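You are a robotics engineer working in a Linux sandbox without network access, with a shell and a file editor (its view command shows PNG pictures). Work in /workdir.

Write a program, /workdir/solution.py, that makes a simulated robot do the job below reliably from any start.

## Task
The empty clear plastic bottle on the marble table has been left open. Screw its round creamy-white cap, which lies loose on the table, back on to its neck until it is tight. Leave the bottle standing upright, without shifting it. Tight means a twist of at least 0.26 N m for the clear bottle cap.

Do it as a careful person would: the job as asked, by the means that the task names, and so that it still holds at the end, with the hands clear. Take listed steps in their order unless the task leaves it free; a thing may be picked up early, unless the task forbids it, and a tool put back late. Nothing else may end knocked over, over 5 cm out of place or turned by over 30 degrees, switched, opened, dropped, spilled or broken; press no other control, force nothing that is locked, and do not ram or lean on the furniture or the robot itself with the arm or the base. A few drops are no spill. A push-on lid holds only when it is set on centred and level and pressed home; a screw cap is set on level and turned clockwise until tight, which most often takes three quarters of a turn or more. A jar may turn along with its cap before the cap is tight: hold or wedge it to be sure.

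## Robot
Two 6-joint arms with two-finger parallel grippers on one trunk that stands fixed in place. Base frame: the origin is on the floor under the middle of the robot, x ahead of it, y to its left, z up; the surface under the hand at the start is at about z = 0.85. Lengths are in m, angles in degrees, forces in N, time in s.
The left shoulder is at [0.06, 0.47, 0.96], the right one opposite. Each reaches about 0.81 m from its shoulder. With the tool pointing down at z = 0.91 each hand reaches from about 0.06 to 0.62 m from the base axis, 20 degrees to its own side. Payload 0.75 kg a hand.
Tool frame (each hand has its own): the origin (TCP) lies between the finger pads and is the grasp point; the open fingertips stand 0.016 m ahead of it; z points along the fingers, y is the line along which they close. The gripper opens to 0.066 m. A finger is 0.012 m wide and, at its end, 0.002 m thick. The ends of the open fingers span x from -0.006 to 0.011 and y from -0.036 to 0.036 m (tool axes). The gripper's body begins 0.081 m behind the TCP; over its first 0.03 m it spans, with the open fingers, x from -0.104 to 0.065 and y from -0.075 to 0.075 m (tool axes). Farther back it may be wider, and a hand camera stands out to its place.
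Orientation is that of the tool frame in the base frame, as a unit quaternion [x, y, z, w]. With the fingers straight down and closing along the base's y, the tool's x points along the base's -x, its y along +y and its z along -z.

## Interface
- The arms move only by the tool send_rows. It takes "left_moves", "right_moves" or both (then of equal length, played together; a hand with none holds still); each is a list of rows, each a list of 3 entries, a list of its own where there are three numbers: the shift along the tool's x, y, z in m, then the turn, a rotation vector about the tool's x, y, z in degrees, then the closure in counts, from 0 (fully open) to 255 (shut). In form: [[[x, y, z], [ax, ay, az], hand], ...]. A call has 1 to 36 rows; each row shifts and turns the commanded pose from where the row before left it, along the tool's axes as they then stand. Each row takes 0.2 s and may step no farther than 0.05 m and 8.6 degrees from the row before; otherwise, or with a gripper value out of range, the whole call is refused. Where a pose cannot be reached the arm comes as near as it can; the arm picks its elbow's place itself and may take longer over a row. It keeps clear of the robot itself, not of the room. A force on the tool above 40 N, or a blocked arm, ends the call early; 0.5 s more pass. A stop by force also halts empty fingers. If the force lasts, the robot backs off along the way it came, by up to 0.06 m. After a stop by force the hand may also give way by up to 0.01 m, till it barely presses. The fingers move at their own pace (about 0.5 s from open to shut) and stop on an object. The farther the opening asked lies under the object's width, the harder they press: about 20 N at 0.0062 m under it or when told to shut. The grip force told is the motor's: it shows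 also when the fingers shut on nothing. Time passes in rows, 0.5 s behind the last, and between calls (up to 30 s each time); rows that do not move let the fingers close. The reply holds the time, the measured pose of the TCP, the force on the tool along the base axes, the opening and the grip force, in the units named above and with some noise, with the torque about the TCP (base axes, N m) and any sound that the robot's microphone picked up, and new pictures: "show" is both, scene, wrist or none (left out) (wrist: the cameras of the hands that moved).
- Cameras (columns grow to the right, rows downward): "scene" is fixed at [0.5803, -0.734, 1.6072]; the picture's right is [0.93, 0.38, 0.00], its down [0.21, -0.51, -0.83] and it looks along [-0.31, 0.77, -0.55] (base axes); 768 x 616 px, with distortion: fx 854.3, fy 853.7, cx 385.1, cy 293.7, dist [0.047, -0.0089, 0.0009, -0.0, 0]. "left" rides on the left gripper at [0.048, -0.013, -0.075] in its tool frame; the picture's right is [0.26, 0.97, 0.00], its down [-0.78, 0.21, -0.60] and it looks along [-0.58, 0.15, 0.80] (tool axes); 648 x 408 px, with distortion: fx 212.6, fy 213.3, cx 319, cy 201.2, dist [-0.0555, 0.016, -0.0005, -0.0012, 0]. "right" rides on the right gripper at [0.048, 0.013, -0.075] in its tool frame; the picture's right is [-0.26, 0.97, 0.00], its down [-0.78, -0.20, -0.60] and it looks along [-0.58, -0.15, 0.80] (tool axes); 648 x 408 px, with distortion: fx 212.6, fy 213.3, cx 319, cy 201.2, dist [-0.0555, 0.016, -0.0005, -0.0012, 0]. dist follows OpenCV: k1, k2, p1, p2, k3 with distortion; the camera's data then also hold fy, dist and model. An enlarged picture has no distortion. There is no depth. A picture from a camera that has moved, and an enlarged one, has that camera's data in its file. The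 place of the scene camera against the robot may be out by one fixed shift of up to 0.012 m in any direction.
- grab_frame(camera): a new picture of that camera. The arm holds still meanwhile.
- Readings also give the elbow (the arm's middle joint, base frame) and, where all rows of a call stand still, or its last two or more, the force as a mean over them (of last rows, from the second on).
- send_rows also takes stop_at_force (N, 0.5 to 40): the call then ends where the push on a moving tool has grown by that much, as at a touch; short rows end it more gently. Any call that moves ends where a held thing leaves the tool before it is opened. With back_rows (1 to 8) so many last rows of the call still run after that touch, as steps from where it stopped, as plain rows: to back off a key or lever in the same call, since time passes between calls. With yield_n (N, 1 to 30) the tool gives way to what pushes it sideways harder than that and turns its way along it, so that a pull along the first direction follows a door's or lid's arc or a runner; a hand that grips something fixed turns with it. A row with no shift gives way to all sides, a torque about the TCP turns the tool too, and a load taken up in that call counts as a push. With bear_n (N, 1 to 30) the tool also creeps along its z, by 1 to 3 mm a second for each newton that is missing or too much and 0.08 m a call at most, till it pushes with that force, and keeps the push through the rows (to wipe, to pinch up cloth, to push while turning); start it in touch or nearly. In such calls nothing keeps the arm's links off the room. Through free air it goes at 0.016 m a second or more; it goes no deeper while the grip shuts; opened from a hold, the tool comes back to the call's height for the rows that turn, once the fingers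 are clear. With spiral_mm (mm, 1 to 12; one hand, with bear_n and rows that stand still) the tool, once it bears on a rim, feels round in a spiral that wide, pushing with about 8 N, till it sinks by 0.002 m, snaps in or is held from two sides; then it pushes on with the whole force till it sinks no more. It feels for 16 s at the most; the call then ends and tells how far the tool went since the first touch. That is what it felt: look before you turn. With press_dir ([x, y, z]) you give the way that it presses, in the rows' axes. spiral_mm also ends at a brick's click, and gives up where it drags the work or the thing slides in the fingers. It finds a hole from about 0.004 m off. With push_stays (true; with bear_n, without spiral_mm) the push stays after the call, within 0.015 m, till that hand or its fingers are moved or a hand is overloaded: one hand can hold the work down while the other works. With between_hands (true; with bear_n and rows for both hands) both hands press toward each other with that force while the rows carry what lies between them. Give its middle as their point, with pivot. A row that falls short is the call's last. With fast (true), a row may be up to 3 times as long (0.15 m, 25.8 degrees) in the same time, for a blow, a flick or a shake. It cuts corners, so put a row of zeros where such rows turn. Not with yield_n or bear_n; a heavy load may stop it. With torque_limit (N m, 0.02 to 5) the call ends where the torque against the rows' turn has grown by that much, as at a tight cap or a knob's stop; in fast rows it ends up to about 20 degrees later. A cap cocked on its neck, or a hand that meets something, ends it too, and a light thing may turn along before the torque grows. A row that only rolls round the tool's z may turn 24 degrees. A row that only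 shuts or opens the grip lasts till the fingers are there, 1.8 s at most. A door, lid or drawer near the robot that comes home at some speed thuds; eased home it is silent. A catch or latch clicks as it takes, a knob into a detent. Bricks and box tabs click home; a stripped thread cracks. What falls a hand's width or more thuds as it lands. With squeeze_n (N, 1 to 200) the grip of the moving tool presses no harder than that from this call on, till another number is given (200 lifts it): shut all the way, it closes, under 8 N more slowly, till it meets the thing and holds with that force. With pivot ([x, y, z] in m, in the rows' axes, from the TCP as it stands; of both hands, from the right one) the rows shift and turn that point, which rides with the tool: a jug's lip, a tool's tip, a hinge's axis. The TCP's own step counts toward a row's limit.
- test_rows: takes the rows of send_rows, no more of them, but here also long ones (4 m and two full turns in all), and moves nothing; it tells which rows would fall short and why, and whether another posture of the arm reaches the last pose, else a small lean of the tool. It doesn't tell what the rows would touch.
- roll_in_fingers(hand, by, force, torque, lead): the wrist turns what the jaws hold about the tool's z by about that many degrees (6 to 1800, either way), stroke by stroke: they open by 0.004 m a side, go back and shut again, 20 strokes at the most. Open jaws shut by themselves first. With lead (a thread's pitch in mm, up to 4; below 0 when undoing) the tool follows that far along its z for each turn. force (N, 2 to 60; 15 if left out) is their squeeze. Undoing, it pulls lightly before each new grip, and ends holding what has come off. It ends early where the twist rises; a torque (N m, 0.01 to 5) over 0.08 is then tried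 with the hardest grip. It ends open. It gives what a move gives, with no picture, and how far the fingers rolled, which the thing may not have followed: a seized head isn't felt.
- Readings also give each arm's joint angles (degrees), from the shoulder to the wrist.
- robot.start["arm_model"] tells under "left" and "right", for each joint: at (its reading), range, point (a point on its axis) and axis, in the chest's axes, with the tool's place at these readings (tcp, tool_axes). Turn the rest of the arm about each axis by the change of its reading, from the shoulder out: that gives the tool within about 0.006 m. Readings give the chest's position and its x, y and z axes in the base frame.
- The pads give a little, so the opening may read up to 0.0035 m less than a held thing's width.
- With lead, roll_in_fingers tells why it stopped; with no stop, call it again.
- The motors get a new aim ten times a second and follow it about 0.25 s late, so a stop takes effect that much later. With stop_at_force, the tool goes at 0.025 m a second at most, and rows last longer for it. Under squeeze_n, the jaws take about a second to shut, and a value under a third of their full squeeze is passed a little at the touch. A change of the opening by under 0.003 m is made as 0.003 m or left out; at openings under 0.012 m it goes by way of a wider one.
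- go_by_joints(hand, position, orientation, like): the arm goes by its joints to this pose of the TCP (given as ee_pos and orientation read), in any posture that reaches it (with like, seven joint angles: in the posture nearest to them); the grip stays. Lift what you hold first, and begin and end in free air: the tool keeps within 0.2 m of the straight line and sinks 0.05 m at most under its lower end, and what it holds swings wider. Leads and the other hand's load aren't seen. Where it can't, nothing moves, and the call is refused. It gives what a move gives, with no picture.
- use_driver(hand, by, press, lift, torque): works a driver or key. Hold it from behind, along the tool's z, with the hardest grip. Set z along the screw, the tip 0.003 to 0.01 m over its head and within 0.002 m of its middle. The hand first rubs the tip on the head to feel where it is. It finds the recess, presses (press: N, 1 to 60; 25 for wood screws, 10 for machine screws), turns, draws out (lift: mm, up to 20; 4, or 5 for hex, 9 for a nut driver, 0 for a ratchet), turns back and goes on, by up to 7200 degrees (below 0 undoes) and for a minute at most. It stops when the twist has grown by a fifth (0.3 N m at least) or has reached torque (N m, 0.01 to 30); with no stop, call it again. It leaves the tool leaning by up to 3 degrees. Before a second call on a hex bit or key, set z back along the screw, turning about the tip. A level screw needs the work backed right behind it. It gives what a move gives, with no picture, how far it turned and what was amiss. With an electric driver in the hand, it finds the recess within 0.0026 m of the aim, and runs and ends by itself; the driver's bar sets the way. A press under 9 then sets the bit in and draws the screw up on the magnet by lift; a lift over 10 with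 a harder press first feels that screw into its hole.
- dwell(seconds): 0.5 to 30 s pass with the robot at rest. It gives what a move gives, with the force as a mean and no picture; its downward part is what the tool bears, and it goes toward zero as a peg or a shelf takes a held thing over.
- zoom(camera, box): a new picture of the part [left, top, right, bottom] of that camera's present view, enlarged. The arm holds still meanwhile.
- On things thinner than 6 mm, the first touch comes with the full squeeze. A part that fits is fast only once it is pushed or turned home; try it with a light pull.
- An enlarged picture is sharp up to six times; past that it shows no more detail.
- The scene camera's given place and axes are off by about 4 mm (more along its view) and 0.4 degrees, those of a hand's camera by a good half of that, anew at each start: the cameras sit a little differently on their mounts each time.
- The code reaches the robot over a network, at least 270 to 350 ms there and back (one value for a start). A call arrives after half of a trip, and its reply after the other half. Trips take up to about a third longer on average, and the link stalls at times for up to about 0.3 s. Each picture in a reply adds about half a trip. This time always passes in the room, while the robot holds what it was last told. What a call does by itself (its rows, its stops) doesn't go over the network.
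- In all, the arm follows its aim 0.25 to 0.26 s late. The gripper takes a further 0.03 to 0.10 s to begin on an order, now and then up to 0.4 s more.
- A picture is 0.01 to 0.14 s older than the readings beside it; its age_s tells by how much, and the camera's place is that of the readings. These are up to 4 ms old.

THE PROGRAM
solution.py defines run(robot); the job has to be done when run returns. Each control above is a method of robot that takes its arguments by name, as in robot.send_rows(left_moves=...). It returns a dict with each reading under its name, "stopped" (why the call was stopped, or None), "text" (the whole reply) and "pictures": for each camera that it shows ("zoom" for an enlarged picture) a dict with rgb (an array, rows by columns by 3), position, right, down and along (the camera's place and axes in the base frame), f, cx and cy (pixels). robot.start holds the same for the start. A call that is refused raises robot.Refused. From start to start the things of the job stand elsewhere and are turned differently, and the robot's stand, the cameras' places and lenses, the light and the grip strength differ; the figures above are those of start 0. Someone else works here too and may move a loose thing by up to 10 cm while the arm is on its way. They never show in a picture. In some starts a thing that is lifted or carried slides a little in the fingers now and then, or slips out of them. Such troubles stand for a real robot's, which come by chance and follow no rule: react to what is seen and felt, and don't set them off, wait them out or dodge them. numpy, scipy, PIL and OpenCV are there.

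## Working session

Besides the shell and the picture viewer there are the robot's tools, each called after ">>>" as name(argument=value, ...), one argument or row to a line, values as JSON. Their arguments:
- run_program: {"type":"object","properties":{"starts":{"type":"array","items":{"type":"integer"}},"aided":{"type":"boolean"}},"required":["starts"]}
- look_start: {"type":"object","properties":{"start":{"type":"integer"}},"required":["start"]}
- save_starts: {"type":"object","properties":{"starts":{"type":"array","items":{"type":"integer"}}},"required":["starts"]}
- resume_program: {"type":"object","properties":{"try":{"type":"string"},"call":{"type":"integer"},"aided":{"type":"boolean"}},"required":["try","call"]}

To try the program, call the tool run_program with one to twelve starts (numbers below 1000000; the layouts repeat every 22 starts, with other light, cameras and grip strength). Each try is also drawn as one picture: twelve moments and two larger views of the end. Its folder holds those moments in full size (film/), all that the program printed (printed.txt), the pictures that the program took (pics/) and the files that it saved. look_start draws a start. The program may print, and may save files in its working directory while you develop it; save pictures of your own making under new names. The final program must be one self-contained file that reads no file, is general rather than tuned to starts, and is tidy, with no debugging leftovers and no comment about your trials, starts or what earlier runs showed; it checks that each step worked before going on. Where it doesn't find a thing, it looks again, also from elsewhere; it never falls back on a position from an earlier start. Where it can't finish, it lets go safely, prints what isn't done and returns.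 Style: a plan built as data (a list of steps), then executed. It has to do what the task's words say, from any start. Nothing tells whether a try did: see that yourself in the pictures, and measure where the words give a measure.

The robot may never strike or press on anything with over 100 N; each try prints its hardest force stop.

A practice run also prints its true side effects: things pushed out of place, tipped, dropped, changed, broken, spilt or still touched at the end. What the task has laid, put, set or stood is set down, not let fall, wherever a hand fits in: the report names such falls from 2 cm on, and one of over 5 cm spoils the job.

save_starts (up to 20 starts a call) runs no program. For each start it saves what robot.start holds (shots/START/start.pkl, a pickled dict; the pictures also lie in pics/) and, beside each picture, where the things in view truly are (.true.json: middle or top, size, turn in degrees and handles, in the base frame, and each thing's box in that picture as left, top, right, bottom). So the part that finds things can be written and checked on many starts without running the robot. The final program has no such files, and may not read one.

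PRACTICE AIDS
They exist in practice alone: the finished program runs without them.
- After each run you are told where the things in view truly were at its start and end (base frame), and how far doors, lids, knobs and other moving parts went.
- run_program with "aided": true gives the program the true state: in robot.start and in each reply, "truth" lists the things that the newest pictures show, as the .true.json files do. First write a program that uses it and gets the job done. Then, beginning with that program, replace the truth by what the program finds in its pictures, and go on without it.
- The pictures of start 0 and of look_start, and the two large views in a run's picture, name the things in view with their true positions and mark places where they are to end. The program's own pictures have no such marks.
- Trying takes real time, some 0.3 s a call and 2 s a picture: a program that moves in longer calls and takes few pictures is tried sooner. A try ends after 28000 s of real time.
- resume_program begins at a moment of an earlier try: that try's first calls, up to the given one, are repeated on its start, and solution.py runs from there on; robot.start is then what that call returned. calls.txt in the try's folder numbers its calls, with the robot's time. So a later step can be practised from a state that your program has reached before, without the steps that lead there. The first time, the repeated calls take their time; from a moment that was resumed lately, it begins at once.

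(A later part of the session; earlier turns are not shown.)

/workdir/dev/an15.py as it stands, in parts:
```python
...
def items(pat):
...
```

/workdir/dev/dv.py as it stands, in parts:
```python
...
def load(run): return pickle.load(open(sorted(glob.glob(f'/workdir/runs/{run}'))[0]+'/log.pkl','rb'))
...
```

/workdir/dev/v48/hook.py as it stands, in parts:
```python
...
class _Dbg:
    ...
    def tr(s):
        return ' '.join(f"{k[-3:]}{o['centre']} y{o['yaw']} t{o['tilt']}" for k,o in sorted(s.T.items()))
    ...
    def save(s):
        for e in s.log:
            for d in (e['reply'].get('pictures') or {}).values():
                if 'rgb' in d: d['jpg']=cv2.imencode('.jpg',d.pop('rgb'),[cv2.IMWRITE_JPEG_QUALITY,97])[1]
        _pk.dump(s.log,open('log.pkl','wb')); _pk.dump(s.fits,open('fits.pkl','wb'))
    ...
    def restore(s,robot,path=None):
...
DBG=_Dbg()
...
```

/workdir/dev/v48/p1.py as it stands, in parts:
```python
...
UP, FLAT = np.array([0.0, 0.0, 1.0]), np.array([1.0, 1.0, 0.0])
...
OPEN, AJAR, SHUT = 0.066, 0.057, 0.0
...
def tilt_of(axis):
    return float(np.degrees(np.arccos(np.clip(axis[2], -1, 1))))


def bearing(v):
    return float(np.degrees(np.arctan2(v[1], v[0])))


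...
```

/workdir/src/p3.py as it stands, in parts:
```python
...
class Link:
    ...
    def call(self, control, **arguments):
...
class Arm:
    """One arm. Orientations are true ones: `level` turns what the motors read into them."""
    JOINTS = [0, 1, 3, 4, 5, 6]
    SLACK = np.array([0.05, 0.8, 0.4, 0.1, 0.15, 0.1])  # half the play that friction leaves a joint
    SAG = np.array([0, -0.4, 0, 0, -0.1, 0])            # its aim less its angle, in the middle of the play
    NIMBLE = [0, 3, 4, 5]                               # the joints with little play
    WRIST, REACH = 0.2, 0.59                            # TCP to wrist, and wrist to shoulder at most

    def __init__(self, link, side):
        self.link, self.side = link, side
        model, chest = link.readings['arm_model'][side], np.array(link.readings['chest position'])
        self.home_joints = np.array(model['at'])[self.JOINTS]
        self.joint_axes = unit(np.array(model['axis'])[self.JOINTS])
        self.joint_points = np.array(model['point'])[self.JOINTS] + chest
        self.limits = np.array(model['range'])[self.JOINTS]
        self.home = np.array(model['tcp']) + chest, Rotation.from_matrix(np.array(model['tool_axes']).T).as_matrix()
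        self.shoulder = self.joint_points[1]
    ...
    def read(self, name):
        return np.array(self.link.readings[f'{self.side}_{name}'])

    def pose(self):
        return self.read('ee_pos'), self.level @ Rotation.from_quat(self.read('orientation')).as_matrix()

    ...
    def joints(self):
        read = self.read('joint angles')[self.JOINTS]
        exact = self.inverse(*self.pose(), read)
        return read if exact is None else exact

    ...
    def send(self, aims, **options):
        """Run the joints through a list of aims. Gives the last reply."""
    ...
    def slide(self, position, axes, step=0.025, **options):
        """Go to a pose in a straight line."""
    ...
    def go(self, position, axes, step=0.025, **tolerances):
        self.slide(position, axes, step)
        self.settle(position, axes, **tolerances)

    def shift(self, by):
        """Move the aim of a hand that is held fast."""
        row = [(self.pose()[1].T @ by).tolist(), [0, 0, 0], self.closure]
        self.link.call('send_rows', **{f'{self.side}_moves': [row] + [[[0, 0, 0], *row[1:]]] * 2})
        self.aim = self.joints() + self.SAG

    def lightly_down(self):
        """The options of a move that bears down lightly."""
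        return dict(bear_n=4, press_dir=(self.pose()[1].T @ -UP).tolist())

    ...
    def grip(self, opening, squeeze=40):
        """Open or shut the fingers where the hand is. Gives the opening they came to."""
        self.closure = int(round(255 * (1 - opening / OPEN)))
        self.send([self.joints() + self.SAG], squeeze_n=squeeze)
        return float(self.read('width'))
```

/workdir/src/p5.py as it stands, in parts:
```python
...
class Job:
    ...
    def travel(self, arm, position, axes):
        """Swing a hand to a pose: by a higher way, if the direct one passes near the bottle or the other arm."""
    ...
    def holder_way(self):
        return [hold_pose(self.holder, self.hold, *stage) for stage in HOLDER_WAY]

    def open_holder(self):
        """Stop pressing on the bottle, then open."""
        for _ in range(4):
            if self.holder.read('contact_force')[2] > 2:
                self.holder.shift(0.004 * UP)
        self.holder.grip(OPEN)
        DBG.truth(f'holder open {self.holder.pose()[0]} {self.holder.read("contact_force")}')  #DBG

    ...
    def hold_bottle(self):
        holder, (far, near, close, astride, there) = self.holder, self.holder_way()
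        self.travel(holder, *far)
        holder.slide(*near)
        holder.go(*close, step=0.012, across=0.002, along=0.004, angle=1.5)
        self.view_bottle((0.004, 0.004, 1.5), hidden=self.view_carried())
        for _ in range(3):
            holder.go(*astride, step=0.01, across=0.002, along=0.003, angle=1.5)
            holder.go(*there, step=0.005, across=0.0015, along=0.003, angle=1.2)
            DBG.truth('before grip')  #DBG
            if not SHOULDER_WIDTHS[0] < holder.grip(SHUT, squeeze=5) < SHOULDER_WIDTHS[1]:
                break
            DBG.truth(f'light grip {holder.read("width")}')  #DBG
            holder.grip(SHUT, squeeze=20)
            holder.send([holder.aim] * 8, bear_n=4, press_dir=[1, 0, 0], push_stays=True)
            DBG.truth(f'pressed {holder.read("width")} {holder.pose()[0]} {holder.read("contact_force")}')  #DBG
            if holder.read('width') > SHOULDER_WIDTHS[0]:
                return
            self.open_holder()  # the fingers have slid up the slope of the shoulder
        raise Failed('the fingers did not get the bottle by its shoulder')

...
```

```bash
cd /workdir; cat > dev/an28.py <<'E'
import pickle,sys,numpy as np,glob
exec(''.join(open(f'/workdir/src/p{k}.py').read() for k in (1,2)))
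np.set_printoptions(precision=3,suppress=True,linewidth=230)
def fine(low,high):
    sides=[np.linspace(a,b,int(np.ceil((b-a)/3))+1) for a,b in zip(low,high)]
    return np.stack(np.meshgrid(*sides),-1).reshape(-1,3)/1000
B={'rail':((-22,-75,-104),(22,75,-78)),'motor':((-32,-33,-230),(32,33,-78)),'cam':((32,-22,-95),(66,22,-70)),'mount':((-108,-24,-135),(-32,24,-81))}
P={k:fine(*v) for k,v in B.items()}
for run in sys.argv[1:]:
    L=pickle.load(open(f'/workdir/runs/{run}/log.pkl','rb')); K=pickle.load(open(f'/workdir/runs/{run}/k10.pkl','rb'))
    w=K['worker']; h='left' if w=='right' else 'right'; lev={a[0]['side']:a[0]['level'] for a in K['arms']}; off=K['job']['offset']
    print(run,w,'offset',off*1000)
    for i,e in enumerate(L):
        if 'pivot' not in e['kw']: continue
        s=e['state']; pose=lambda a:(np.array(s[a+'_ee_pos']),lev[a]@Rotation.from_quat(s[a+'_orientation']).as_matrix())
        (pw,Aw),(ph,Ah)=pose(w),pose(h); ph=ph+off
        T={k:cKDTree(ph+v@Ah.T) for k,v in P.items() if k in('mount','rail')}
        g={(a,b):T[b].query(pw+P[a]@Aw.T,distance_upper_bound=.05)[0].min() for a in ('mount','rail') for b in T}
        print(i,'head',round(bearing(-Aw[:,0])),'lean',round(tilt_of(-Aw[:,2])),'zw',pw[2].round(4),'zh',ph[2].round(4),'htilt',round(tilt_of(-Ah[:,2])),{a[0]+b[0]:round(v*1000,1) for (a,b),v in g.items() if v<1},'T',s[w+'_wrist_torque'][2],s[h+'_wrist_torque'][2])
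E
python dev/an28.py 052_start6 048_start6 | cut -c1-170; python dev/an28.py 052_start3 048_start16 | awk 'NR%2==1' | cut -c1-170
```

```text
052_start6 left offset [ 1.134  5.864 -0.787]
205 head -88 lean 8 zw 0.9729 zh 0.9441 htilt 90 {'mm': np.float64(17.5), 'rm': np.float64(48.7)} T 0.0 0.07
206 head -112 lean 9 zw 0.9725 zh 0.9442 htilt 90 {'mm': np.float64(14.9)} T 0.01 0.02
214 head -88 lean 9 zw 0.9725 zh 0.9447 htilt 90 {'mm': np.float64(16.7), 'rm': np.float64(46.9)} T 0.03 0.08
215 head -112 lean 10 zw 0.9714 zh 0.9443 htilt 90 {'mm': np.float64(14.8)} T 0.03 0.02
224 head -88 lean 9 zw 0.9723 zh 0.9447 htilt 90 {'mm': np.float64(17.3), 'rm': np.float64(48.6)} T 0.05 -0.08
225 head -112 lean 10 zw 0.9717 zh 0.9443 htilt 90 {'mm': np.float64(15.7)} T -0.02 0.0
234 head -88 lean 9 zw 0.9721 zh 0.945 htilt 91 {'mm': np.float64(17.1)} T -0.04 0.01
235 head -113 lean 10 zw 0.9712 zh 0.9452 htilt 91 {'mm': np.float64(14.3)} T 0.09 -0.06
244 head -75 lean 8 zw 0.9705 zh 0.9452 htilt 91 {'mm': np.float64(29.2), 'rm': np.float64(31.7)} T -0.25 0.19
245 head -77 lean 9 zw 0.9701 zh 0.945 htilt 91 {'mm': np.float64(27.1), 'rm': np.float64(34.1)} T 0.17 -0.06
246 head -80 lean 9 zw 0.9703 zh 0.9451 htilt 91 {'mm': np.float64(23.4), 'rm': np.float64(39.5)} T 0.31 -0.25
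247 head -84 lean 9 zw 0.9699 zh 0.9447 htilt 91 {'mm': np.float64(18.7), 'rm': np.float64(45.7)} T 0.19 -0.13
248 head -89 lean 9 zw 0.97 zh 0.9448 htilt 91 {'mm': np.float64(15.1)} T 0.28 -0.17
249 head -93 lean 10 zw 0.9697 zh 0.9449 htilt 91 {'mm': np.float64(14.9)} T 0.22 -0.15
250 head -97 lean 10 zw 0.9699 zh 0.945 htilt 91 {'mm': np.float64(14.1)} T 0.39 -0.26
251 head -100 lean 10 zw 0.9699 zh 0.945 htilt 91 {'mm': np.float64(14.5)} T 0.53 -0.38
252 head -104 lean 10 zw 0.9695 zh 0.945 htilt 91 {'mm': np.float64(13.8)} T 0.53 -0.39
261 head -66 lean 9 zw 0.9703 zh 0.9451 htilt 91 {'mm': np.float64(39.5), 'rm': np.float64(21.9)} T 0.44 -0.31
262 head -70 lean 9 zw 0.9703 zh 0.945 htilt 91 {'mm': np.float64(34.7), 'rm': np.float64(26.8)} T 0.5 -0.49
048_start6 left offset [ 0.133  4.921 -1.665]
250 head -88 lean 11 zw 0.9732 zh 0.9428 htilt 91 {'mm': np.float64(22.8), 'rm': np.float64(47.1)} T -0.04 0.04
251 head -112 lean 12 zw 0.9731 zh 0.9428 htilt 91 {'mm': np.float64(21.8)} T 0.03 -0.08
262 head -88 lean 11 zw 0.9718 zh 0.9426 htilt 91 {'mm': np.float64(22.0), 'rm': np.float64(46.2)} T -0.09 0.06
263 head -111 lean 12 zw 0.9715 zh 0.9425 htilt 91 {'mm': np.float64(20.4)} T 0.15 0.0
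275 head -87 lean 11 zw 0.9727 zh 0.9428 htilt 91 {'mm': np.float64(22.5), 'rm': np.float64(45.2)} T 0.04 0.02
276 head -112 lean 11 zw 0.9721 zh 0.9425 htilt 91 {'mm': np.float64(20.5)} T 0.04 -0.04
290 head -88 lean 11 zw 0.9713 zh 0.9434 htilt 91 {'mm': np.float64(20.1), 'rm': np.float64(46.0)} T 0.05 0.02
291 head -112 lean 12 zw 0.9704 zh 0.9431 htilt 91 {'mm': np.float64(18.0)} T 0.04 0.0
307 head -76 lean 10 zw 0.9728 zh 0.9435 htilt 91 {'mm': np.float64(30.2), 'rm': np.float64(32.0)} T -0.4 0.36
308 head -93 lean 11 zw 0.9736 zh 0.9437 htilt 91 {'mm': np.float64(21.4)} T -0.27 0.19
309 head -96 lean 10 zw 0.9734 zh 0.9436 htilt 91 {'mm': np.float64(21.4)} T -0.17 0.1
310 head -103 lean 10 zw 0.9735 zh 0.9436 htilt 91 {'mm': np.float64(20.9)} T -0.24 0.15
311 head -105 lean 10 zw 0.9738 zh 0.9439 htilt 91 {'mm': np.float64(20.7)} T 0.28 -0.2
312 head -108 lean 11 zw 0.9733 zh 0.9435 htilt 91 {'mm': np.float64(21.2)} T 0.44 -0.41
052_start3 right offset [-0.627 -2.374 -2.297]
239 head 69 lean 9 zw 0.9731 zh 0.9414 htilt 91 {'mm': np.float64(35.1), 'rm': np.float64(16.3)} T 0.05 -0.06
255 head 69 lean 9 zw 0.9704 zh 0.9415 htilt 91 {'mm': np.float64(34.7), 'rm': np.float64(16.9)} T 0.1 -0.04
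267 head 69 lean 9 zw 0.9707 zh 0.9416 htilt 91 {'mm': np.float64(34.4), 'rm': np.float64(15.6)} T 0.06 -0.01
284 head 69 lean 8 zw 0.9682 zh 0.942 htilt 91 {'mm': np.float64(35.0), 'rm': np.float64(16.8)} T 0.04 0.02
301 head 69 lean 9 zw 0.9704 zh 0.942 htilt 91 {'mm': np.float64(35.6), 'rm': np.float64(16.5)} T 0.04 -0.06
313 head 109 lean 8 zw 0.9675 zh 0.9421 htilt 91 {'mm': np.float64(12.4)} T 0.15 -0.11
315 head 102 lean 8 zw 0.9676 zh 0.9422 htilt 91 {'mm': np.float64(12.5)} T 0.37 -0.26
317 head 94 lean 9 zw 0.9676 zh 0.9423 htilt 91 {'mm': np.float64(13.0), 'rm': np.float64(48.0)} T 0.49 -0.36
326 head 110 lean 8 zw 0.9685 zh 0.9424 htilt 91 {'mm': np.float64(12.9)} T 0.51 -0.44
225 head 91 lean 10 zw 0.9756 zh 0.9422 htilt 91 {'mm': np.float64(24.7), 'rm': np.float64(47.9)} T 0.08 -0.01
234 head 91 lean 10 zw 0.9735 zh 0.9423 htilt 91 {'mm': np.float64(22.6), 'rm': np.float64(48.3)} T 0.15 0.02
244 head 91 lean 11 zw 0.9762 zh 0.9426 htilt 91 {'mm': np.float64(25.8), 'rm': np.float64(49.6)} T 0.1 -0.02
257 head 92 lean 11 zw 0.9755 zh 0.9427 htilt 91 {'mm': np.float64(23.9), 'rm': np.float64(48.8)} T 0.14 0.02
274 head 92 lean 10 zw 0.9784 zh 0.9428 htilt 91 {'mm': np.float64(26.2), 'rm': np.float64(49.7)} T 0.02 -0.01
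285 head 112 lean 10 zw 0.9723 zh 0.9429 htilt 91 {'mm': np.float64(19.5)} T 0.18 -0.03
287 head 104 lean 11 zw 0.9723 zh 0.943 htilt 91 {'mm': np.float64(20.1)} T 0.35 -0.18
289 head 97 lean 11 zw 0.9724 zh 0.9432 htilt 91 {'mm': np.float64(19.8)} T 0.5 -0.35
291 head 89 lean 11 zw 0.9726 zh 0.9433 htilt 91 {'mm': np.float64(21.1), 'rm': np.float64(44.9)} T 0.64 -0.46
```

```bash
cd /workdir; cat > dev/an29.py <<'E'
import pickle,sys,numpy as np,glob
exec(''.join(open(f'/workdir/src/p{k}.py').read() for k in (1,2)))
np.set_printoptions(precision=1,suppress=True,linewidth=230)
for d in sorted(sum((glob.glob(f'/workdir/runs/{r}*') for r in sys.argv[1:]),[])):
    try: L=pickle.load(open(f'{d}/log.pkl','rb')); K=pickle.load(open(f'{d}/k10.pkl','rb'))
    except Exception: continue
    w=K['worker']; h='left' if w=='right' else 'right'; lev={a[0]['side']:a[0]['level'] for a in K['arms']}; hold=K['job']['hold']
    def st(i):
        s=L[i]['state']; A=lev[h]@Rotation.from_quat(s[h+'_orientation']).as_matrix(); p=np.array(s[h+'_ee_pos'])
        return f"z{(p[2]-hold[2])*1000:.0f} w{s[h+'_width']*1000:.0f} r{np.degrees(np.arcsin(A[2,1])):.0f}"
    i0=[i for i,e in enumerate(L) if e['kw'].get('push_stays')][-1]; tw=[i for i,e in enumerate(L) if 'pivot' in e['kw']]
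    print(d.split('/')[-1],'|'.join(st(i) for i in (i0-3,i0-2,i0-1,i0,tw[0]-1,tw[len(tw)//3],tw[-1])), f"foot {hold[2]+K['job']['offset'][2]:.4f}",'G',L[tw[-1]]['state'][h+'_grip_force'])
E
python dev/an29.py 026 028 029 032 033 047 048 052
```

```text
Traceback (most recent call last):
  File "/workdir/dev/an29.py", line 7, in <module>
    w=K['worker']; h='left' if w=='right' else 'right'; lev={a[0]['side']:a[0]['level'] for a in K['arms']}; hold=K['job']['hold']
                                                                                                                  ~~~~~~~~^^^^^^^^
KeyError: 'hold'
```

```bash
cd /workdir; python - <<'E'
import pickle
for r in ('026_start2','028_start6','029_start8'):
    K=pickle.load(open(f'runs/{r}/k10.pkl','rb')); print(r,list(K['job']))
E
sed -i "s/hold=K\['job'\]\['hold'\]/hold=K['job'].get('hold',K['job']['bottle']-K['job']['offset'])/" dev/an29.py; python dev/an29.py 026 028 029 032 033 047 048 052
```

```text
026_start2 ['bottle', 'cap', 'holding', 'offset', 'room', 'carried', 'rest', 'turned', 'neck_level']
028_start6 ['bottle', 'cap', 'offset', 'hold', 'carried', 'rest', 'turned', 'neck_level']
029_start8 ['bottle', 'cap', 'offset', 'hold', 'carried', 'rest', 'turned', 'neck_level']
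026_start16 z88 w66 r-0|z87 w57 r0|z87 w53 r0|z87 w53 r0|z87 w52 r-0|z87 w52 r0|z87 w52 r0 foot 0.8508 G 18.5
026_start2 z89 w66 r-0|z87 w58 r-0|z87 w57 r-0|z87 w57 r-0|z87 w56 r-0|z87 w56 r-0|z88 w56 r0 foot 0.8469 G 16.7
026_start3 z89 w66 r-0|z88 w55 r0|z89 w54 r0|z89 w53 r0|z90 w52 r0|z90 w51 r0|z90 w51 r0 foot 0.8473 G 14.8
026_start4 z85 w66 r0|z85 w53 r0|z86 w52 r0|z86 w52 r0|z90 w48 r0|z89 w47 r0|z91 w46 r0 foot 0.8498 G 17.3
026_start5 z85 w66 r0|z86 w56 r-0|z86 w55 r0|z88 w54 r0|z92 w47 r0|z92 w47 r0|z92 w46 r1 foot 0.8480 G 19.9Traceback (most recent call last):
  File "/workdir/dev/an29.py", line 12, in <module>
    print(d.split('/')[-1],'|'.join(st(i) for i in (i0-3,i0-2,i0-1,i0,tw[0]-1,tw[len(tw)//3],tw[-1])), f"foot {hold[2]+K['job']['offset'][2]:.4f}",'G',L[tw[-1]]['state'][h+'_grip_force'])
                           ~~~~~~~~^^^^^^^^^^^^^^^^^^^^^^^^^^^^^^^^^^^^^^^^^^^^^^^^^^^^^^^^^^^^^^^^^^
  File "/workdir/dev/an29.py", line 12, in <genexpr>
    print(d.split('/')[-1],'|'.join(st(i) for i in (i0-3,i0-2,i0-1,i0,tw[0]-1,tw[len(tw)//3],tw[-1])), f"foot {hold[2]+K['job']['offset'][2]:.4f}",'G',L[tw[-1]]['state'][h+'_grip_force'])
                                    ~~^^^
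  File "/workdir/dev/an29.py", line 10, in st
    return f"z{(p[2]-hold[2])*1000:.0f} w{s[h+'_width']*1000:.0f} r{np.degrees(np.arcsin(A[2,1])):.0f}"
                ~~~~^~~~~~~~
ValueError: setting an array element with a sequence. The requested array has an inhomogeneous shape after 2 dimensions. The detected shape was (2, 3) + inhomogeneous part.
```

```bash
cd /workdir; sed -i "s/^    def st(i):/    if isinstance(hold,(tuple,list)): hold=K['job']['bottle']-K['job']['offset']\n    def st(i):/" dev/an29.py; python dev/an29.py 028 029 032 033 047 048 052 2>&1 | cut -c1-140
```

```text
028_start18 z86 w66 r0|z84 w57 r-0|z84 w56 r0|z84 w56 r0|z85 w55 r0|z85 w55 r0|z85 w55 r0 foot 0.8536 G 15.5
028_start4 z89 w66 r-0|z89 w53 r-0|z90 w52 r-0|z89 w52 r-0|z89 w52 r0|z89 w51 r0|z90 w51 r0 foot 0.8461 G 15.5
028_start6 z88 w66 r-0|z88 w57 r-0|z88 w54 r0|z90 w50 r-0|z91 w50 r-0|z91 w50 r0|z91 w50 r0 foot 0.8475 G 17.3
028_start7 z86 w66 r-1|z87 w56 r-0|z87 w54 r-0|z91 w50 r-1|z91 w49 r-1|z91 w49 r-1|z91 w48 r-1 foot 0.8542 G 16.0
028_start9 z88 w66 r0|z87 w53 r0|z88 w51 r0|z90 w48 r1|z91 w47 r1|z91 w46 r1|z95 w42 r1 foot 0.8490 G 18.1
029_start0 z86 w66 r0|z87 w57 r0|z88 w54 r-0|z90 w52 r-1|z91 w51 r-0|z91 w50 r-0|z91 w50 r-0 foot 0.8521 G 16.2
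029_start10 z87 w66 r0|z87 w58 r0|z87 w58 r0|z88 w56 r0|z89 w55 r1|z89 w55 r1|z89 w54 r0 foot 0.8504 G 18.0
029_start11 z86 w66 r0|z88 w53 r0|z88 w52 r0|z91 w49 r0|z91 w48 r0|z91 w47 r0|z92 w47 r0 foot 0.8547 G 17.5
029_start12 z87 w66 r-0|z86 w54 r-0|z86 w54 r-0|z88 w52 r-1|z88 w52 r-1|z88 w51 r-1|z88 w51 r-1 foot 0.8519 G 15.0
029_start13 z83 w66 r0|z84 w54 r0|z84 w52 r0|z86 w50 r0|z86 w49 r0|z86 w49 r0|z86 w49 r0 foot 0.8545 G 16.1
029_start14 z86 w66 r0|z87 w56 r-0|z87 w53 r0|z88 w53 r-0|z88 w52 r-0|z88 w52 r0|z88 w52 r0 foot 0.8517 G 17.6
029_start17 z86 w66 r-0|z86 w54 r-1|z85 w53 r-0|z85 w53 r-0|z86 w52 r-0|z86 w52 r-0|z86 w52 r0 foot 0.8469 G 19.3
029_start19 z86 w66 r0|z86 w57 r-0|z87 w55 r0|z90 w50 r0|z91 w50 r0|z90 w50 r0|z91 w50 r0 foot 0.8479 G 17.2
Traceback (most recent call last):
  File "/workdir/dev/an29.py", line 13, in <module>
    print(d.split('/')[-1],'|'.join(st(i) for i in (i0-3,i0-2,i0-1,i0,tw[0]-1,tw[len(tw)//3],tw[-1])), f"foot {hold[2]+K['job']['offset'][2]
                                                                      ~~^^^
IndexError: list index out of range
```

```bash
cd /workdir; sed -i "s/^    print(d.split/    if tw: print(d.split/" dev/an29.py; python dev/an29.py 029_start8 032 033 047 048 052 2>&1 | cut -c1-140
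```

```text
029_start8 z85 w66 r0|z85 w55 r-0|z85 w54 r-0|z85 w54 r-0|z86 w53 r-1|z86 w52 r-0|z86 w52 r-1 foot 0.8544 G 17.9
032_start15 z86 w66 r-0|z86 w57 r-0|z87 w54 r-0|z89 w51 r-0|z90 w50 r-0|z90 w49 r-0|z90 w49 r-0 foot 0.8464 G 18.5
032_start18 z85 w66 r0|z86 w54 r-0|z86 w53 r-0|z86 w53 r0|z86 w53 r0|z86 w53 r-0|z86 w53 r0 foot 0.8519 G 14.2
032_start20 z85 w66 r-0|z85 w56 r-0|z85 w54 r-0|z85 w53 r-0|z86 w52 r-0|z86 w52 r-0|z86 w52 r-0 foot 0.8510 G 17.6
032_start8 z84 w66 r0|z86 w54 r0|z87 w52 r0|z88 w50 r0|z88 w50 r0|z88 w49 r0|z88 w49 r0 foot 0.8514 G 18.3
033_start4 z85 w66 r-0|z85 w57 r-0|z85 w54 r-0|z86 w52 r0|z87 w51 r-1|z87 w51 r-1|z87 w51 r-1 foot 0.8495 G 17.0
047_start20 z84 w66 r0|z85 w52 r0|z86 w50 r0|z88 w48 r0|z88 w48 r0|z89 w47 r-0|z89 w47 r0 foot 0.8510 G 17.6
048_start16 z84 w66 r-0|z84 w54 r0|z85 w52 r-0|z88 w48 r-0|z89 w46 r-0|z90 w45 r-0|z90 w44 r-0 foot 0.8530 G 18.1
048_start21 z85 w66 r-0|z84 w53 r0|z85 w52 r0|z88 w48 r0|z89 w47 r0|z89 w47 r0|z89 w46 r0 foot 0.8478 G 17.0
048_start5 z84 w66 r-0|z84 w55 r-0|z84 w54 r-0|z86 w54 r0|z86 w52 r0|z85 w52 r0|z86 w52 r-0 foot 0.8492 G 18.2
048_start6 z85 w66 r-0|z85 w54 r0|z87 w50 r0|z92 w44 r0|z93 w41 r0|z93 w40 r0|z94 w39 r1 foot 0.8495 G 20.7
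052_start10 z84 w66 r0|z85 w56 r-0|z85 w56 r-0|z84 w55 r-0|z85 w54 r0|z85 w54 r0|z85 w54 r0 foot 0.8526 G 18.3
052_start20 z85 w66 r-0|z85 w57 r0|z86 w51 r0|z86 w50 r0|z86 w50 r0|z88 w47 r0|z94 w41 r0 foot 0.8511 G 17.1
052_start3 z86 w66 r-0|z85 w53 r-0|z85 w52 r-0|z90 w47 r-0|z91 w45 r-0|z92 w44 r-0|z92 w43 r-0 foot 0.8504 G 17.0
052_start6 z85 w66 r0|z85 w55 r0|z87 w52 r0|z91 w45 r0|z95 w40 r1|z96 w39 r0|z96 w39 r1 foot 0.8495 G 19.5
```

```bash
cd /workdir; cat > dev/an30.py <<'E'
import pickle,sys,numpy as np,glob
for d in sys.argv[1:]:
    d='/workdir/runs/'+d
    L=pickle.load(open(f'{d}/log.pkl','rb'))
    i0=[i for i,e in enumerate(L) if e['kw'].get('push_stays')][-1]; h=[k for k in L[i0]['kw'] if k.endswith('moves')][0].split('_')[0]
    last=None; o=[]
    for i in range(i0-3,len(L)):
        s=L[i]['state']; t=(round(s[h+'_ee_pos'][2]*1000),round(s[h+'_width']*1000))
        if i<=i0+1 or abs(t[0]-last[0])+abs(t[1]-last[1])>1:
            kw=L[i]['kw']; tag='tw' if 'pivot' in kw else 'sp' if 'spiral_mm' in kw else 'be' if 'bear_n' in kw else 'sq' if 'squeeze_n' in kw else L[i]['name'][:2]
            o.append(f"{i-i0}{tag} z{t[0]} w{t[1]} F{s[h+'_contact_force'][2]:.0f} G{s[h+'_grip_force']:.0f}"); last=t
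        if i>i0 and t[1]>62: break
    print(d.split('/')[-1],h[0],' | '.join(o))
E
python dev/an30.py 052_start6 048_start6 052_start20 052_start3 052_start10 048_start5 048_start16 048_start21 028_start9 026_start5 032_start18 032_start20 029_start17; ls runs/04[2-5]*/
```

```text
052_start6 r -3se z935 w66 F0 G0 | -2sq z935 w55 F1 G4 | -1sq z937 w52 F1 G19 | 0be z941 w45 F11 G20 | 1gr z941 w45 F11 G20 | 16sp z945 w41 F9 G19 | 39tw z946 w40 F8 G18 | 95sq z938 w66 F2 G0
048_start6 r -3se z936 w66 F3 G0 | -2sq z936 w54 F-2 G0 | -1sq z938 w50 F-0 G21 | 0be z943 w44 F10 G21 | 1gr z943 w44 F10 G21 | 54sp z945 w41 F9 G21 | 83se z944 w40 F9 G18 | 127tw z945 w39 F9 G21 | 136se z946 w40 F2 G20 | 138sq z940 w66 F-1 G0
052_start20 r -3se z923 w66 F-0 G0 | -2sq z923 w57 F-2 G0 | -1sq z923 w51 F0 G18 | 0be z923 w50 F9 G20 | 1gr z923 w50 F9 G20 | 60tw z924 w49 F-1 G18 | 71tw z925 w48 F-1 G20 | 99sq z926 w47 F0 G19 | 119tw z927 w46 F1 G18 | 143tw z928 w44 F4 G19 | 145tw z929 w43 F2 G17 | 159tw z930 w42 F4 G18 | 160tw z931 w41 F-0 G18 | 166sq z936 w66 F8 G0
052_start3 l -3se z938 w66 F1 G0 | -2sq z938 w53 F1 G7 | -1sq z938 w52 F-0 G19 | 0be z942 w47 F11 G17 | 1gr z942 w47 F11 G17 | 8se z943 w46 F10 G17 | 20sp z944 w45 F9 G18 | 107sq z945 w44 F11 G17 | 130sq z945 w66 F-0 G0
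052_start10 r -3se z942 w66 F1 G0 | -2sq z942 w56 F-1 G12 | -1sq z943 w56 F2 G19 | 0be z942 w55 F10 G19 | 1gr z942 w55 F10 G19 | 30se z943 w54 F10 G18 | 84sq z937 w66 F0 G0
048_start5 l -3se z925 w66 F1 G0 | -2sq z925 w55 F-0 G6 | -1sq z925 w54 F1 G20 | 0be z926 w54 F11 G18 | 1gr z926 w54 F11 G18 | 34se z926 w52 F10 G20 | 82sq z922 w66 F1 G0
048_start16 l -3se z938 w66 F7 G0 | -2sq z938 w54 F0 G3 | -1sq z939 w52 F-0 G19 | 0be z942 w48 F10 G17 | 1gr z942 w48 F10 G17 | 15sp z943 w46 F10 G19 | 44tw z944 w45 F10 G20 | 102sq z945 w44 F10 G19 | 109sq z939 w66 F4 G0
048_start21 l -3se z943 w66 F6 G0 | -2sq z942 w53 F-0 G6 | -1sq z942 w52 F2 G16 | 0be z946 w48 F9 G17 | 1gr z946 w48 F9 G17 | 51tw z946 w46 F10 G17 | 68sq z938 w66 F3 G0
028_start9 l -3se z934 w66 F-0 G0 | -2sq z933 w53 F0 G6 | -1sq z934 w51 F0 G19 | 0be z935 w48 F12 G19 | 1gr z935 w48 F12 G19 | 27sq z936 w47 F-2 G19 | 31tw z937 w46 F-2 G18 | 45tw z938 w45 F1 G17 | 53tw z939 w44 F1 G20 | 56tw z940 w42 F0 G18 | 61sq z942 w66 F4 G0
026_start5 l -3se z924 w66 F5 G0 | -2sq z924 w56 F1 G3 | -1sq z925 w55 F0 G21 | 0be z927 w54 F9 G17 | 1se z927 w53 F10 G20 | 51sp z931 w48 F10 G19 | 56sq z930 w47 F9 G17 | 91tw z931 w46 F10 G20 | 102sq z928 w66 F2 G0
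032_start18 l -3se z936 w66 F8 G0 | -2sq z936 w54 F2 G0 | -1sq z936 w53 F3 G16 | 0be z936 w53 F12 G16 | 1gr z936 w53 F12 G16 | 76sq z930 w66 F-0 G0
032_start20 r -3se z920 w66 F7 G0 | -2sq z921 w56 F1 G0 | -1sq z921 w54 F1 G18 | 0be z921 w53 F11 G18 | 1gr z921 w53 F11 G18 | 54tw z922 w52 F11 G17 | 93sq z916 w66 F1 G0
029_start17 l -3se z941 w66 F-1 G0 | -2sq z941 w54 F0 G1 | -1sq z941 w53 F-1 G19 | 0be z941 w53 F10 G17 | 1gr z941 w53 F10 G17 | 21sp z942 w52 F10 G17 | 68sq z942 w66 F1 G0
runs/042_start111/:
calls.txt
film
film.png
printed.txt
solution.py

runs/043_start111/:
calls.txt
film
film.png
printed.txt
solution.py

runs/044_start111/:
calls.txt
film
film.png
printed.txt
solution.py

runs/045_start111/:
calls.txt
film
film.png
printed.txt
solution.py
```

```bash
cd /workdir; dev/lg 052_start6 | grep -E 'KEEP k[789]|before grip|light grip|pressed'; cat src/x6.py
cat > src/x10.py <<'E'
def run(robot):
    try:
        job=DBG.restore(robot); holder=job.holder; far,near,close,astride,there=job.holder_way()
        def st(t): print(f"{t:14s} z{(holder.pose()[0][2]-job.hold[2])*1000:.1f} w{holder.read('width')*1000:.1f} tilt{tilt_of(-holder.pose()[1][:,2]):.1f} F{holder.read('contact_force')} G{holder.read('grip_force')}",DBG.tr()[:34])
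        job.travel(holder,*far); holder.slide(*near); holder.go(*close, step=0.012, across=0.002, along=0.004, angle=1.5)
        def wait(): job.link.call('dwell',seconds=3); st('wait')
        def bear(n): holder.send([holder.aim]*8,bear_n=n,press_dir=[1,0,0],push_stays=True); st(f'bear{n}')
        def sq(n): holder.grip(SHUT,squeeze=n); st(f'sq{n}')
        def dn(d): holder.shift(-d*UP); st(f'down{d}')
        for v in ([(sq,20),(wait,),(wait,)],[(sq,20),(bear,4),(wait,)],[(sq,20),(bear,12),(wait,)],[(sq,20),(dn,.01),(wait,)],[(dn,.008),(sq,20),(wait,),(bear,4)],[(sq,13),(bear,4),(wait,)]):
            holder.go(*astride, step=0.01, across=0.002, along=0.003, angle=1.5)
            holder.go(*there, step=0.005, across=0.0015, along=0.003, angle=1.2); print(); st('there'); sq(5)
            for f,*a in v: f(*a)
            job.open_holder()
    finally: DBG.save()
E
dev/mk x10
```

```text
[159] KEEP k7
[172] T before grip tle[0.452, 0.096, 0.906] y-34.0 t0 cap[0.457, 0.083, 0.98] y-78.0 t4
[173] T light grip 0.0552 tle[0.451, 0.096, 0.906] y-33.0 t0 cap[0.457, 0.083, 0.98] y-78.0 t4
[175] T pressed 0.0453 [0.447 0.0894 0.9414] [ -6.3 -10.2 10.6] tle[0.452, 0.097, 0.906] y-33.0 t0 cap[0.457, 0.083, 0.981] y-78.0 t4
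[175] KEEP k8
[195] KEEP k9
def _truth(name):
    return np.array(DBG.T[name]['centre'])
def loop(job,i=0,stop=99):
    names=[s.name for s in PLAN]; n=0
    while i<min(len(PLAN),stop):
        st=PLAN[i]; DBG('==',st.name,job.link.readings['time_s'])
        try:
            st.action(job); DBG.keep(job,f'k{i}'); i+=1
        except Failed as e:
            DBG('FAILED',e); DBG.truth(''); print('FAILED',st.name,':',e); n+=1
            if n>4: break
            i=names.index(e.resume or st.resume)
def run(robot):
    job=Job(robot)
    try:
        loop(job,0,2)
        arm=job.arms[0]; place=np.array([.32,.24,TABLE])
        g,s=Grasp(0,arm.heading(job.cap.foot),48),Grasp(0,arm.heading(place),-40)
        axis=hand_axes(s.heading,s.lean)@hand_axes(g.heading,g.lean).T@job.cap.axis
        DBG('move',g,s,axis); job.move_cap(Move(0,'carry',arm,g,resting(place,axis),s)); DBG.truth('prepared')
        loop(job,0,3)
    finally: DBG.save()
1630 solution.py
```

>>> resume_program(
  try="052_start6",
  call=158,
  aided=true,
)

```text
start 6: the program ran to its end; ended at 376 s after 89 calls; force stops 0; side effects: clear bottle/cap is still touched; picture: runs/053_start6/film.png
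truly, at the start (base frame, m): clear bottle middle [0.372, 0.06, 0.906], turned -43.0 degrees; clear bottle cap middle [0.52, 0.01, 0.858], turned -90.0 degrees; scale tare button middle [0.594, 0.065, 0.869], slid to -0.0 (shut 0.0, open 0.002); clean paper cup middle [0.6, 0.3, 0.892], turned -80.0 degrees; clean paper cup middle [0.59, 0.395, 0.892], turned -125.0 degrees; scale middle [0.68, 0.12, 0.859], turned -90.0 degrees; steel plate middle [0.633, -0.203, 0.864], turned -90.0 degrees; steel plate middle [0.633, -0.202, 0.86], turned -90.0 degrees
truly, at the end (base frame, m): clear bottle middle [0.463, 0.11, 0.906], turned -34.0 degrees; clear bottle cap middle [0.457, 0.083, 0.99], turned -78.0 degrees; scale tare button middle [0.594, 0.065, 0.869], slid to -0.0 (shut 0.0, open 0.002); scale middle [0.68, 0.12, 0.859], turned -90.0 degrees; clean paper cup middle [0.6, 0.3, 0.892], turned -80.0 degrees; clean paper cup middle [0.59, 0.395, 0.892], turned -125.0 degrees; steel plate middle [0.633, -0.203, 0.864], turned -90.0 degrees; steel plate middle [0.633, -0.202, 0.86], turned -90.0 degrees; clean stirring stick middle [0.725, 0.32, 0.855], turned -88.0 degrees; clean stirring stick middle [0.743, 0.317, 0.855], turned -90.0 degrees; clean stirring stick middle [0.761, 0.322, 0.855], turned -92.0 degrees; stick tray middle [0.77, 0.32, 0.856], turned -90.0 degrees; clean stirring stick middle [0.779, 0.321, 0.855], turned -89.0 degrees; clean stirring stick middle [0.797, 0.317, 0.855], turned -88.0 degrees; clean paper cup middle [0.6, 0.49, 0.892], turned -40.0 degrees; clean stirring stick middle [0.815, 0.321, 0.855], turned -91.0 degrees
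truly, parts that move: scale tare button slides from 0 (shut) to 2 (open) mm: -0 at the start, -0 to -0 on the way, -0 at the end
 G16.1 tle[0.454, 0.095, 0.906] y-34.0 t0

there          z85.2 w66.0 tilt88.0 F[-2.3 -1.2 -0.2] G0.1 tle[0.454, 0.095, 0.906] y-34.0 t0
sq5            z85.4 w54.3 tilt88.1 F[-2.  -0.2 -0.3] G4.2 tle[0.454, 0.095, 0.906] y-34.0 t0
sq20           z87.8 w50.1 tilt88.6 F[0.7 2.5 1.4] G20.0 tle[0.454, 0.095, 0.906] y-34.0 t0
bear4          z92.0 w44.4 tilt90.0 F[ -8.  -10.8   8.3] G20.2 tle[0.454, 0.096, 0.906] y-34.0 t0
wait           z92.0 w44.2 tilt90.1 F[-5.2 -7.9 10. ] G20.4 tle[0.455, 0.096, 0.906] y-34.0 t0

there          z85.1 w66.0 tilt89.0 F[-4.  -6.3 -0.1] G0.0 tle[0.455, 0.096, 0.906] y-34.0 t0
sq5            z84.1 w55.9 tilt88.6 F[-0.6  0.1  0.2] G3.0 tle[0.455, 0.096, 0.906] y-33.0 t0
sq20           z88.9 w48.8 tilt89.5 F[-1.1 -0.3  2.1] G18.5 tle[0.456, 0.097, 0.906] y-33.0 t0
bear12         z91.5 w44.4 tilt92.1 F[ -8.3 -11.7  13.8] G20.3 tle[0.457, 0.099, 0.906] y-33.0 t1
wait           z91.0 w44.4 tilt92.5 F[-5.6 -6.8 13.6] G19.8 tle[0.458, 0.1, 0.906] y-33.0 t0 c

there          z84.3 w66.0 tilt88.4 F[-1.4 -1.1  0. ] G0.0 tle[0.456, 0.1, 0.906] y-34.0 t0 c
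sq5            z84.6 w55.4 tilt88.5 F[2.3 3.6 0.1] G5.8 tle[0.457, 0.099, 0.906] y-34.0 t0
sq20           z89.6 w47.4 tilt89.4 F[-2.1 -4.5  1.8] G18.6 tle[0.457, 0.099, 0.906] y-33.0 t0
down0.01       z93.7 w41.4 tilt90.4 F[-3.9 -6.2  8.4] G19.5 tle[0.458, 0.099, 0.906] y-33.0 t0
wait           z94.1 w40.7 tilt90.7 F[-3.4 -4.9  8.3] G17.8 tle[0.458, 0.1, 0.906] y-33.0 t0 c

there          z85.1 w65.5 tilt88.9 F[ 3.5  5.6 -0.4] G0.1 tle[0.458, 0.1, 0.906] y-33.0 t0 c
sq5            z84.7 w53.6 tilt88.7 F[2.5 4.1 0.2] G4.6 tle[0.457, 0.101, 0.906] y-33.0 t0
down0.008      z87.5 w49.2 tilt89.6 F[-0.8 -1.7  3.8] G4.4 tle[0.457, 0.102, 0.906] y-33.0 t0
sq20           z89.4 w45.5 tilt90.1 F[-1.5 -3.4  5.8] G18.2 tle[0.458, 0.102, 0.906] y-33.0 t0
wait           z90.2 w43.9 tilt90.1 F[-1.1 -3.1  2.9] G18.2 tle[0.458, 0.103, 0.906] y-33.0 t0
bear4          z91.2 w42.1 tilt90.9 F[-2.  -3.5  9.2] G19.3 tle[0.459, 0.104, 0.906] y-33.0 t0

there          z84.6 w66.0 tilt87.5 F[ 2.5  4.9 -2.4] G0.2 tle[0.461, 0.107, 0.906] y-33.0 t0
sq5            z85.2 w50.4 tilt87.8 F[2.2 2.5 1.1] G2.7 tle[0.461, 0.107, 0.906] y-34.0 t0
sq13           z86.1 w47.8 tilt87.9 F[1.5 3.1 0.3] G12.2 tle[0.461, 0.107, 0.906] y-34.0 t0
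bear4          z90.3 w40.7 tilt89.6 F[ -7.3 -11.   10.1] G11.4 tle[0.462, 0.109, 0.906] y-34.0 t0
wait           z91.3 w39.1 tilt89.9 F[-1.6 -3.7  9.8] G11.6 tle[0.463, 0.11, 0.906] y-34.0 t0
```

```bash
cd /workdir; head -8 runs/053_start6/printed.txt | cut -c1-120; python - <<'E'
p='src/p3.py'; s=open(p).read()
old=s[s.index("    def shift(self, by):"):s.index("    def lightly_down(")]
s=s.replace(old,'''    def borne(self):
        """The force that lifts a level hand's fingers, by the wrist's torque, which friction hardly spoils."""
        axes = Rotation.from_quat(self.read('orientation')).as_matrix()
        moment = self.read('wrist_torque') + np.cross(self.WRIST * axes[:, 2], self.read('contact_force'))
        return -moment @ axes[:, 1] / self.WRIST

    def bear_down(self, force):
        """Press a level hand's fingers down with a force by tipping the wrist, which gives like a spring."""
        still = [0, 0, 0]
        rows = [[still, [0, self.GIVE * (force - self.borne()), 0], self.closure]] + [[still, still, self.closure]] * 2
        self.link.call('send_rows', **{f'{self.side}_moves': rows}, pivot=[0, 0, -self.WRIST])
        self.aim = self.joints() + self.SAG

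''')
s=s.replace("""# TCP to wrist, and wrist to shoulder at most
""","""# TCP to wrist, and wrist to shoulder at most
    GIVE = 0.26                                         # the wrist's bend for each newton at the TCP
""")
open(p,'w').write(s)
p='src/p5.py'; s=open(p).read()
s=s.replace("""        for _ in range(4):
            if self.holder.read('contact_force')[2] > 2:
                self.holder.shift(0.004 * UP)
""","""        for _ in range(3):
            if self.holder.borne() > 1.5:
                self.holder.bear_down(0)
""")
open(p,'w').write(s)
E
cat > src/x10.py <<'E'
def run(robot):
    try:
        job=DBG.restore(robot); holder=job.holder; far,near,close,astride,there=job.holder_way()
        def st(t): print(f"{t:7s} z{(holder.pose()[0][2]-job.hold[2])*1000:.1f} w{holder.read('width')*1000:.1f} tilt{tilt_of(-holder.pose()[1][:,2]):.1f} Fz{holder.read('contact_force')[2]} B{holder.borne():.1f} G{holder.read('grip_force')}",DBG.tr()[4:17])
        job.travel(holder,*far); holder.slide(*near); holder.go(*close, step=0.012, across=0.002, along=0.004, angle=1.5)
        def wait(): job.link.call('dwell',seconds=3); st('wait')
        def sq(n): holder.grip(SHUT,squeeze=n); st(f'sq{n}')
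        def dn(d): holder.bear_down(d); st(f'down{d}')
        for v in ([(dn,4),(sq,20),(wait,)],[(dn,7),(sq,20),(dn,7),(wait,)],[(dn,3),(sq,20),(dn,6),(wait,)]):
            holder.go(*astride, step=0.01, across=0.002, along=0.003, angle=1.5)
            holder.go(*there, step=0.005, across=0.0015, along=0.003, angle=1.2); print(); st('there'); sq(5)
            for f,*a in v: f(*a)
            job.open_holder(); st('open')
    finally: DBG.save()
E
dev/mk x10
```

```text
/workdir/runs/052_start6/k7.pkl 2.499999999999993

there          z83.7 w66.0 tilt88.1 F[2.6 2.  1. ] G0.0 tle[0.452, 0.096, 0.906] y-34.0 t0
sq5            z83.9 w57.5 tilt88.2 F[-1.9 -4.4  0.3] G0.3 tle[0.453, 0.095, 0.906] y-34.0 t0
sq20           z87.2 w51.3 tilt88.8 F[ 2.8  2.  -0.4] G18.1 tle[0.454, 0.095, 0.906] y-34.0 t0
wait           z88.2 w49.5 tilt88.9 F[3.3 3.4 0.7] G17.0 tle[0.454, 0.095, 0.906] y-34.0 t0
wait           z89.7 w47.6 tilt89.2 F[ 1.8  2.  -0.1] G16.1 tle[0.454, 0.095, 0.906] y-34.0 t0

1637 solution.py
```

>>> resume_program(
  try="052_start6",
  call=158,
  aided=true,
)

```text
start 6: the program ran to its end; ended at 296 s after 43 calls; force stops 0; side effects: clear bottle/cap is still touched; picture: runs/054_start6/film.png
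truly, at the start (base frame, m): clear bottle middle [0.372, 0.06, 0.906], turned -43.0 degrees; clear bottle cap middle [0.52, 0.01, 0.858], turned -90.0 degrees; scale tare button middle [0.594, 0.065, 0.869], slid to -0.0 (shut 0.0, open 0.002); clean paper cup middle [0.6, 0.3, 0.892], turned -80.0 degrees; clean paper cup middle [0.59, 0.395, 0.892], turned -125.0 degrees; scale middle [0.68, 0.12, 0.859], turned -90.0 degrees; steel plate middle [0.633, -0.203, 0.864], turned -90.0 degrees; steel plate middle [0.633, -0.202, 0.86], turned -90.0 degrees
truly, at the end (base frame, m): clear bottle middle [0.454, 0.097, 0.906], turned -34.0 degrees; clear bottle cap middle [0.457, 0.083, 0.987], turned -78.0 degrees; scale tare button middle [0.594, 0.065, 0.869], slid to -0.0 (shut 0.0, open 0.002); scale middle [0.68, 0.12, 0.859], turned -90.0 degrees; clean paper cup middle [0.6, 0.3, 0.892], turned -80.0 degrees; clean paper cup middle [0.59, 0.395, 0.892], turned -125.0 degrees; steel plate middle [0.633, -0.203, 0.864], turned -90.0 degrees; steel plate middle [0.633, -0.202, 0.86], turned -90.0 degrees; clean stirring stick middle [0.725, 0.32, 0.855], turned -88.0 degrees; clean stirring stick middle [0.743, 0.317, 0.855], turned -90.0 degrees; clean stirring stick middle [0.761, 0.322, 0.855], turned -92.0 degrees; stick tray middle [0.77, 0.32, 0.856], turned -90.0 degrees; clean stirring stick middle [0.779, 0.321, 0.855], turned -89.0 degrees; clean stirring stick middle [0.797, 0.317, 0.855], turned -88.0 degrees; clean paper cup middle [0.6, 0.49, 0.892], turned -40.0 degrees; clean stirring stick middle [0.815, 0.321, 0.855], turned -91.0 degrees
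truly, parts that move: scale tare button slides from 0 (shut) to 2 (open) mm: -0 at the start, -0 to -0 on the way, -0 at the end
/workdir/runs/052_start6/k7.pkl 2.499999999999993

there   z84.9 w66.0 tilt88.9 Fz0.3 B-1.9 G0.1 0.452, 0.096,
sq5     z85.6 w54.1 tilt89.1 Fz1.6 B-0.4 G4.3 0.454, 0.094,
down4   z85.7 w53.6 tilt88.8 Fz0.9 B3.1 G3.1 0.454, 0.094,
sq20    z85.8 w52.7 tilt88.6 Fz-0.2 B2.1 G19.8 0.454, 0.094,
wait    z86.3 w52.2 tilt88.5 Fz0.2 B2.2 G18.9 0.454, 0.095,
open    z87.6 w65.8 tilt88.8 Fz2.7 B0.5 G0.1 0.455, 0.095,

there   z84.6 w65.8 tilt88.5 Fz-1.4 B-3.3 G0.0 0.455, 0.095,
sq5     z84.7 w56.4 tilt88.6 Fz-1.4 B-1.1 G0.2 0.454, 0.095,
down7   z84.9 w54.7 tilt87.6 Fz-0.3 B1.9 G5.6 0.454, 0.096,
sq20    z84.9 w54.3 tilt87.5 Fz0.3 B2.5 G20.1 0.454, 0.096,
down7   z84.8 w54.3 tilt87.1 Fz1.5 B4.0 G20.2 0.454, 0.096,
wait    z84.9 w54.3 tilt87.0 Fz1.7 B4.0 G20.2 0.454, 0.096,
open    z86.7 w65.5 tilt87.8 Fz1.2 B3.1 G0.1 0.454, 0.096,

there   z83.9 w65.5 tilt87.7 Fz-1.1 B0.5 G0.1 0.454, 0.096,
sq5     z84.0 w57.3 tilt87.6 Fz4.7 B3.7 G0.1 0.454, 0.096,
down3   z84.4 w55.7 tilt87.7 Fz0.8 B0.2 G4.7 0.454, 0.096,
sq20    z86.8 w51.3 tilt88.4 Fz0.5 B0.1 G20.0 0.454, 0.096,
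down6   z87.2 w50.8 tilt87.8 Fz-0.1 B2.2 G18.3 0.454, 0.096,
wait    z87.7 w50.4 tilt87.7 Fz1.6 B3.7 G17.6 0.454, 0.097,
open    z94.5 w66.0 tilt89.5 Fz1.0 B2.6 G0.0 0.454, 0.097,
```

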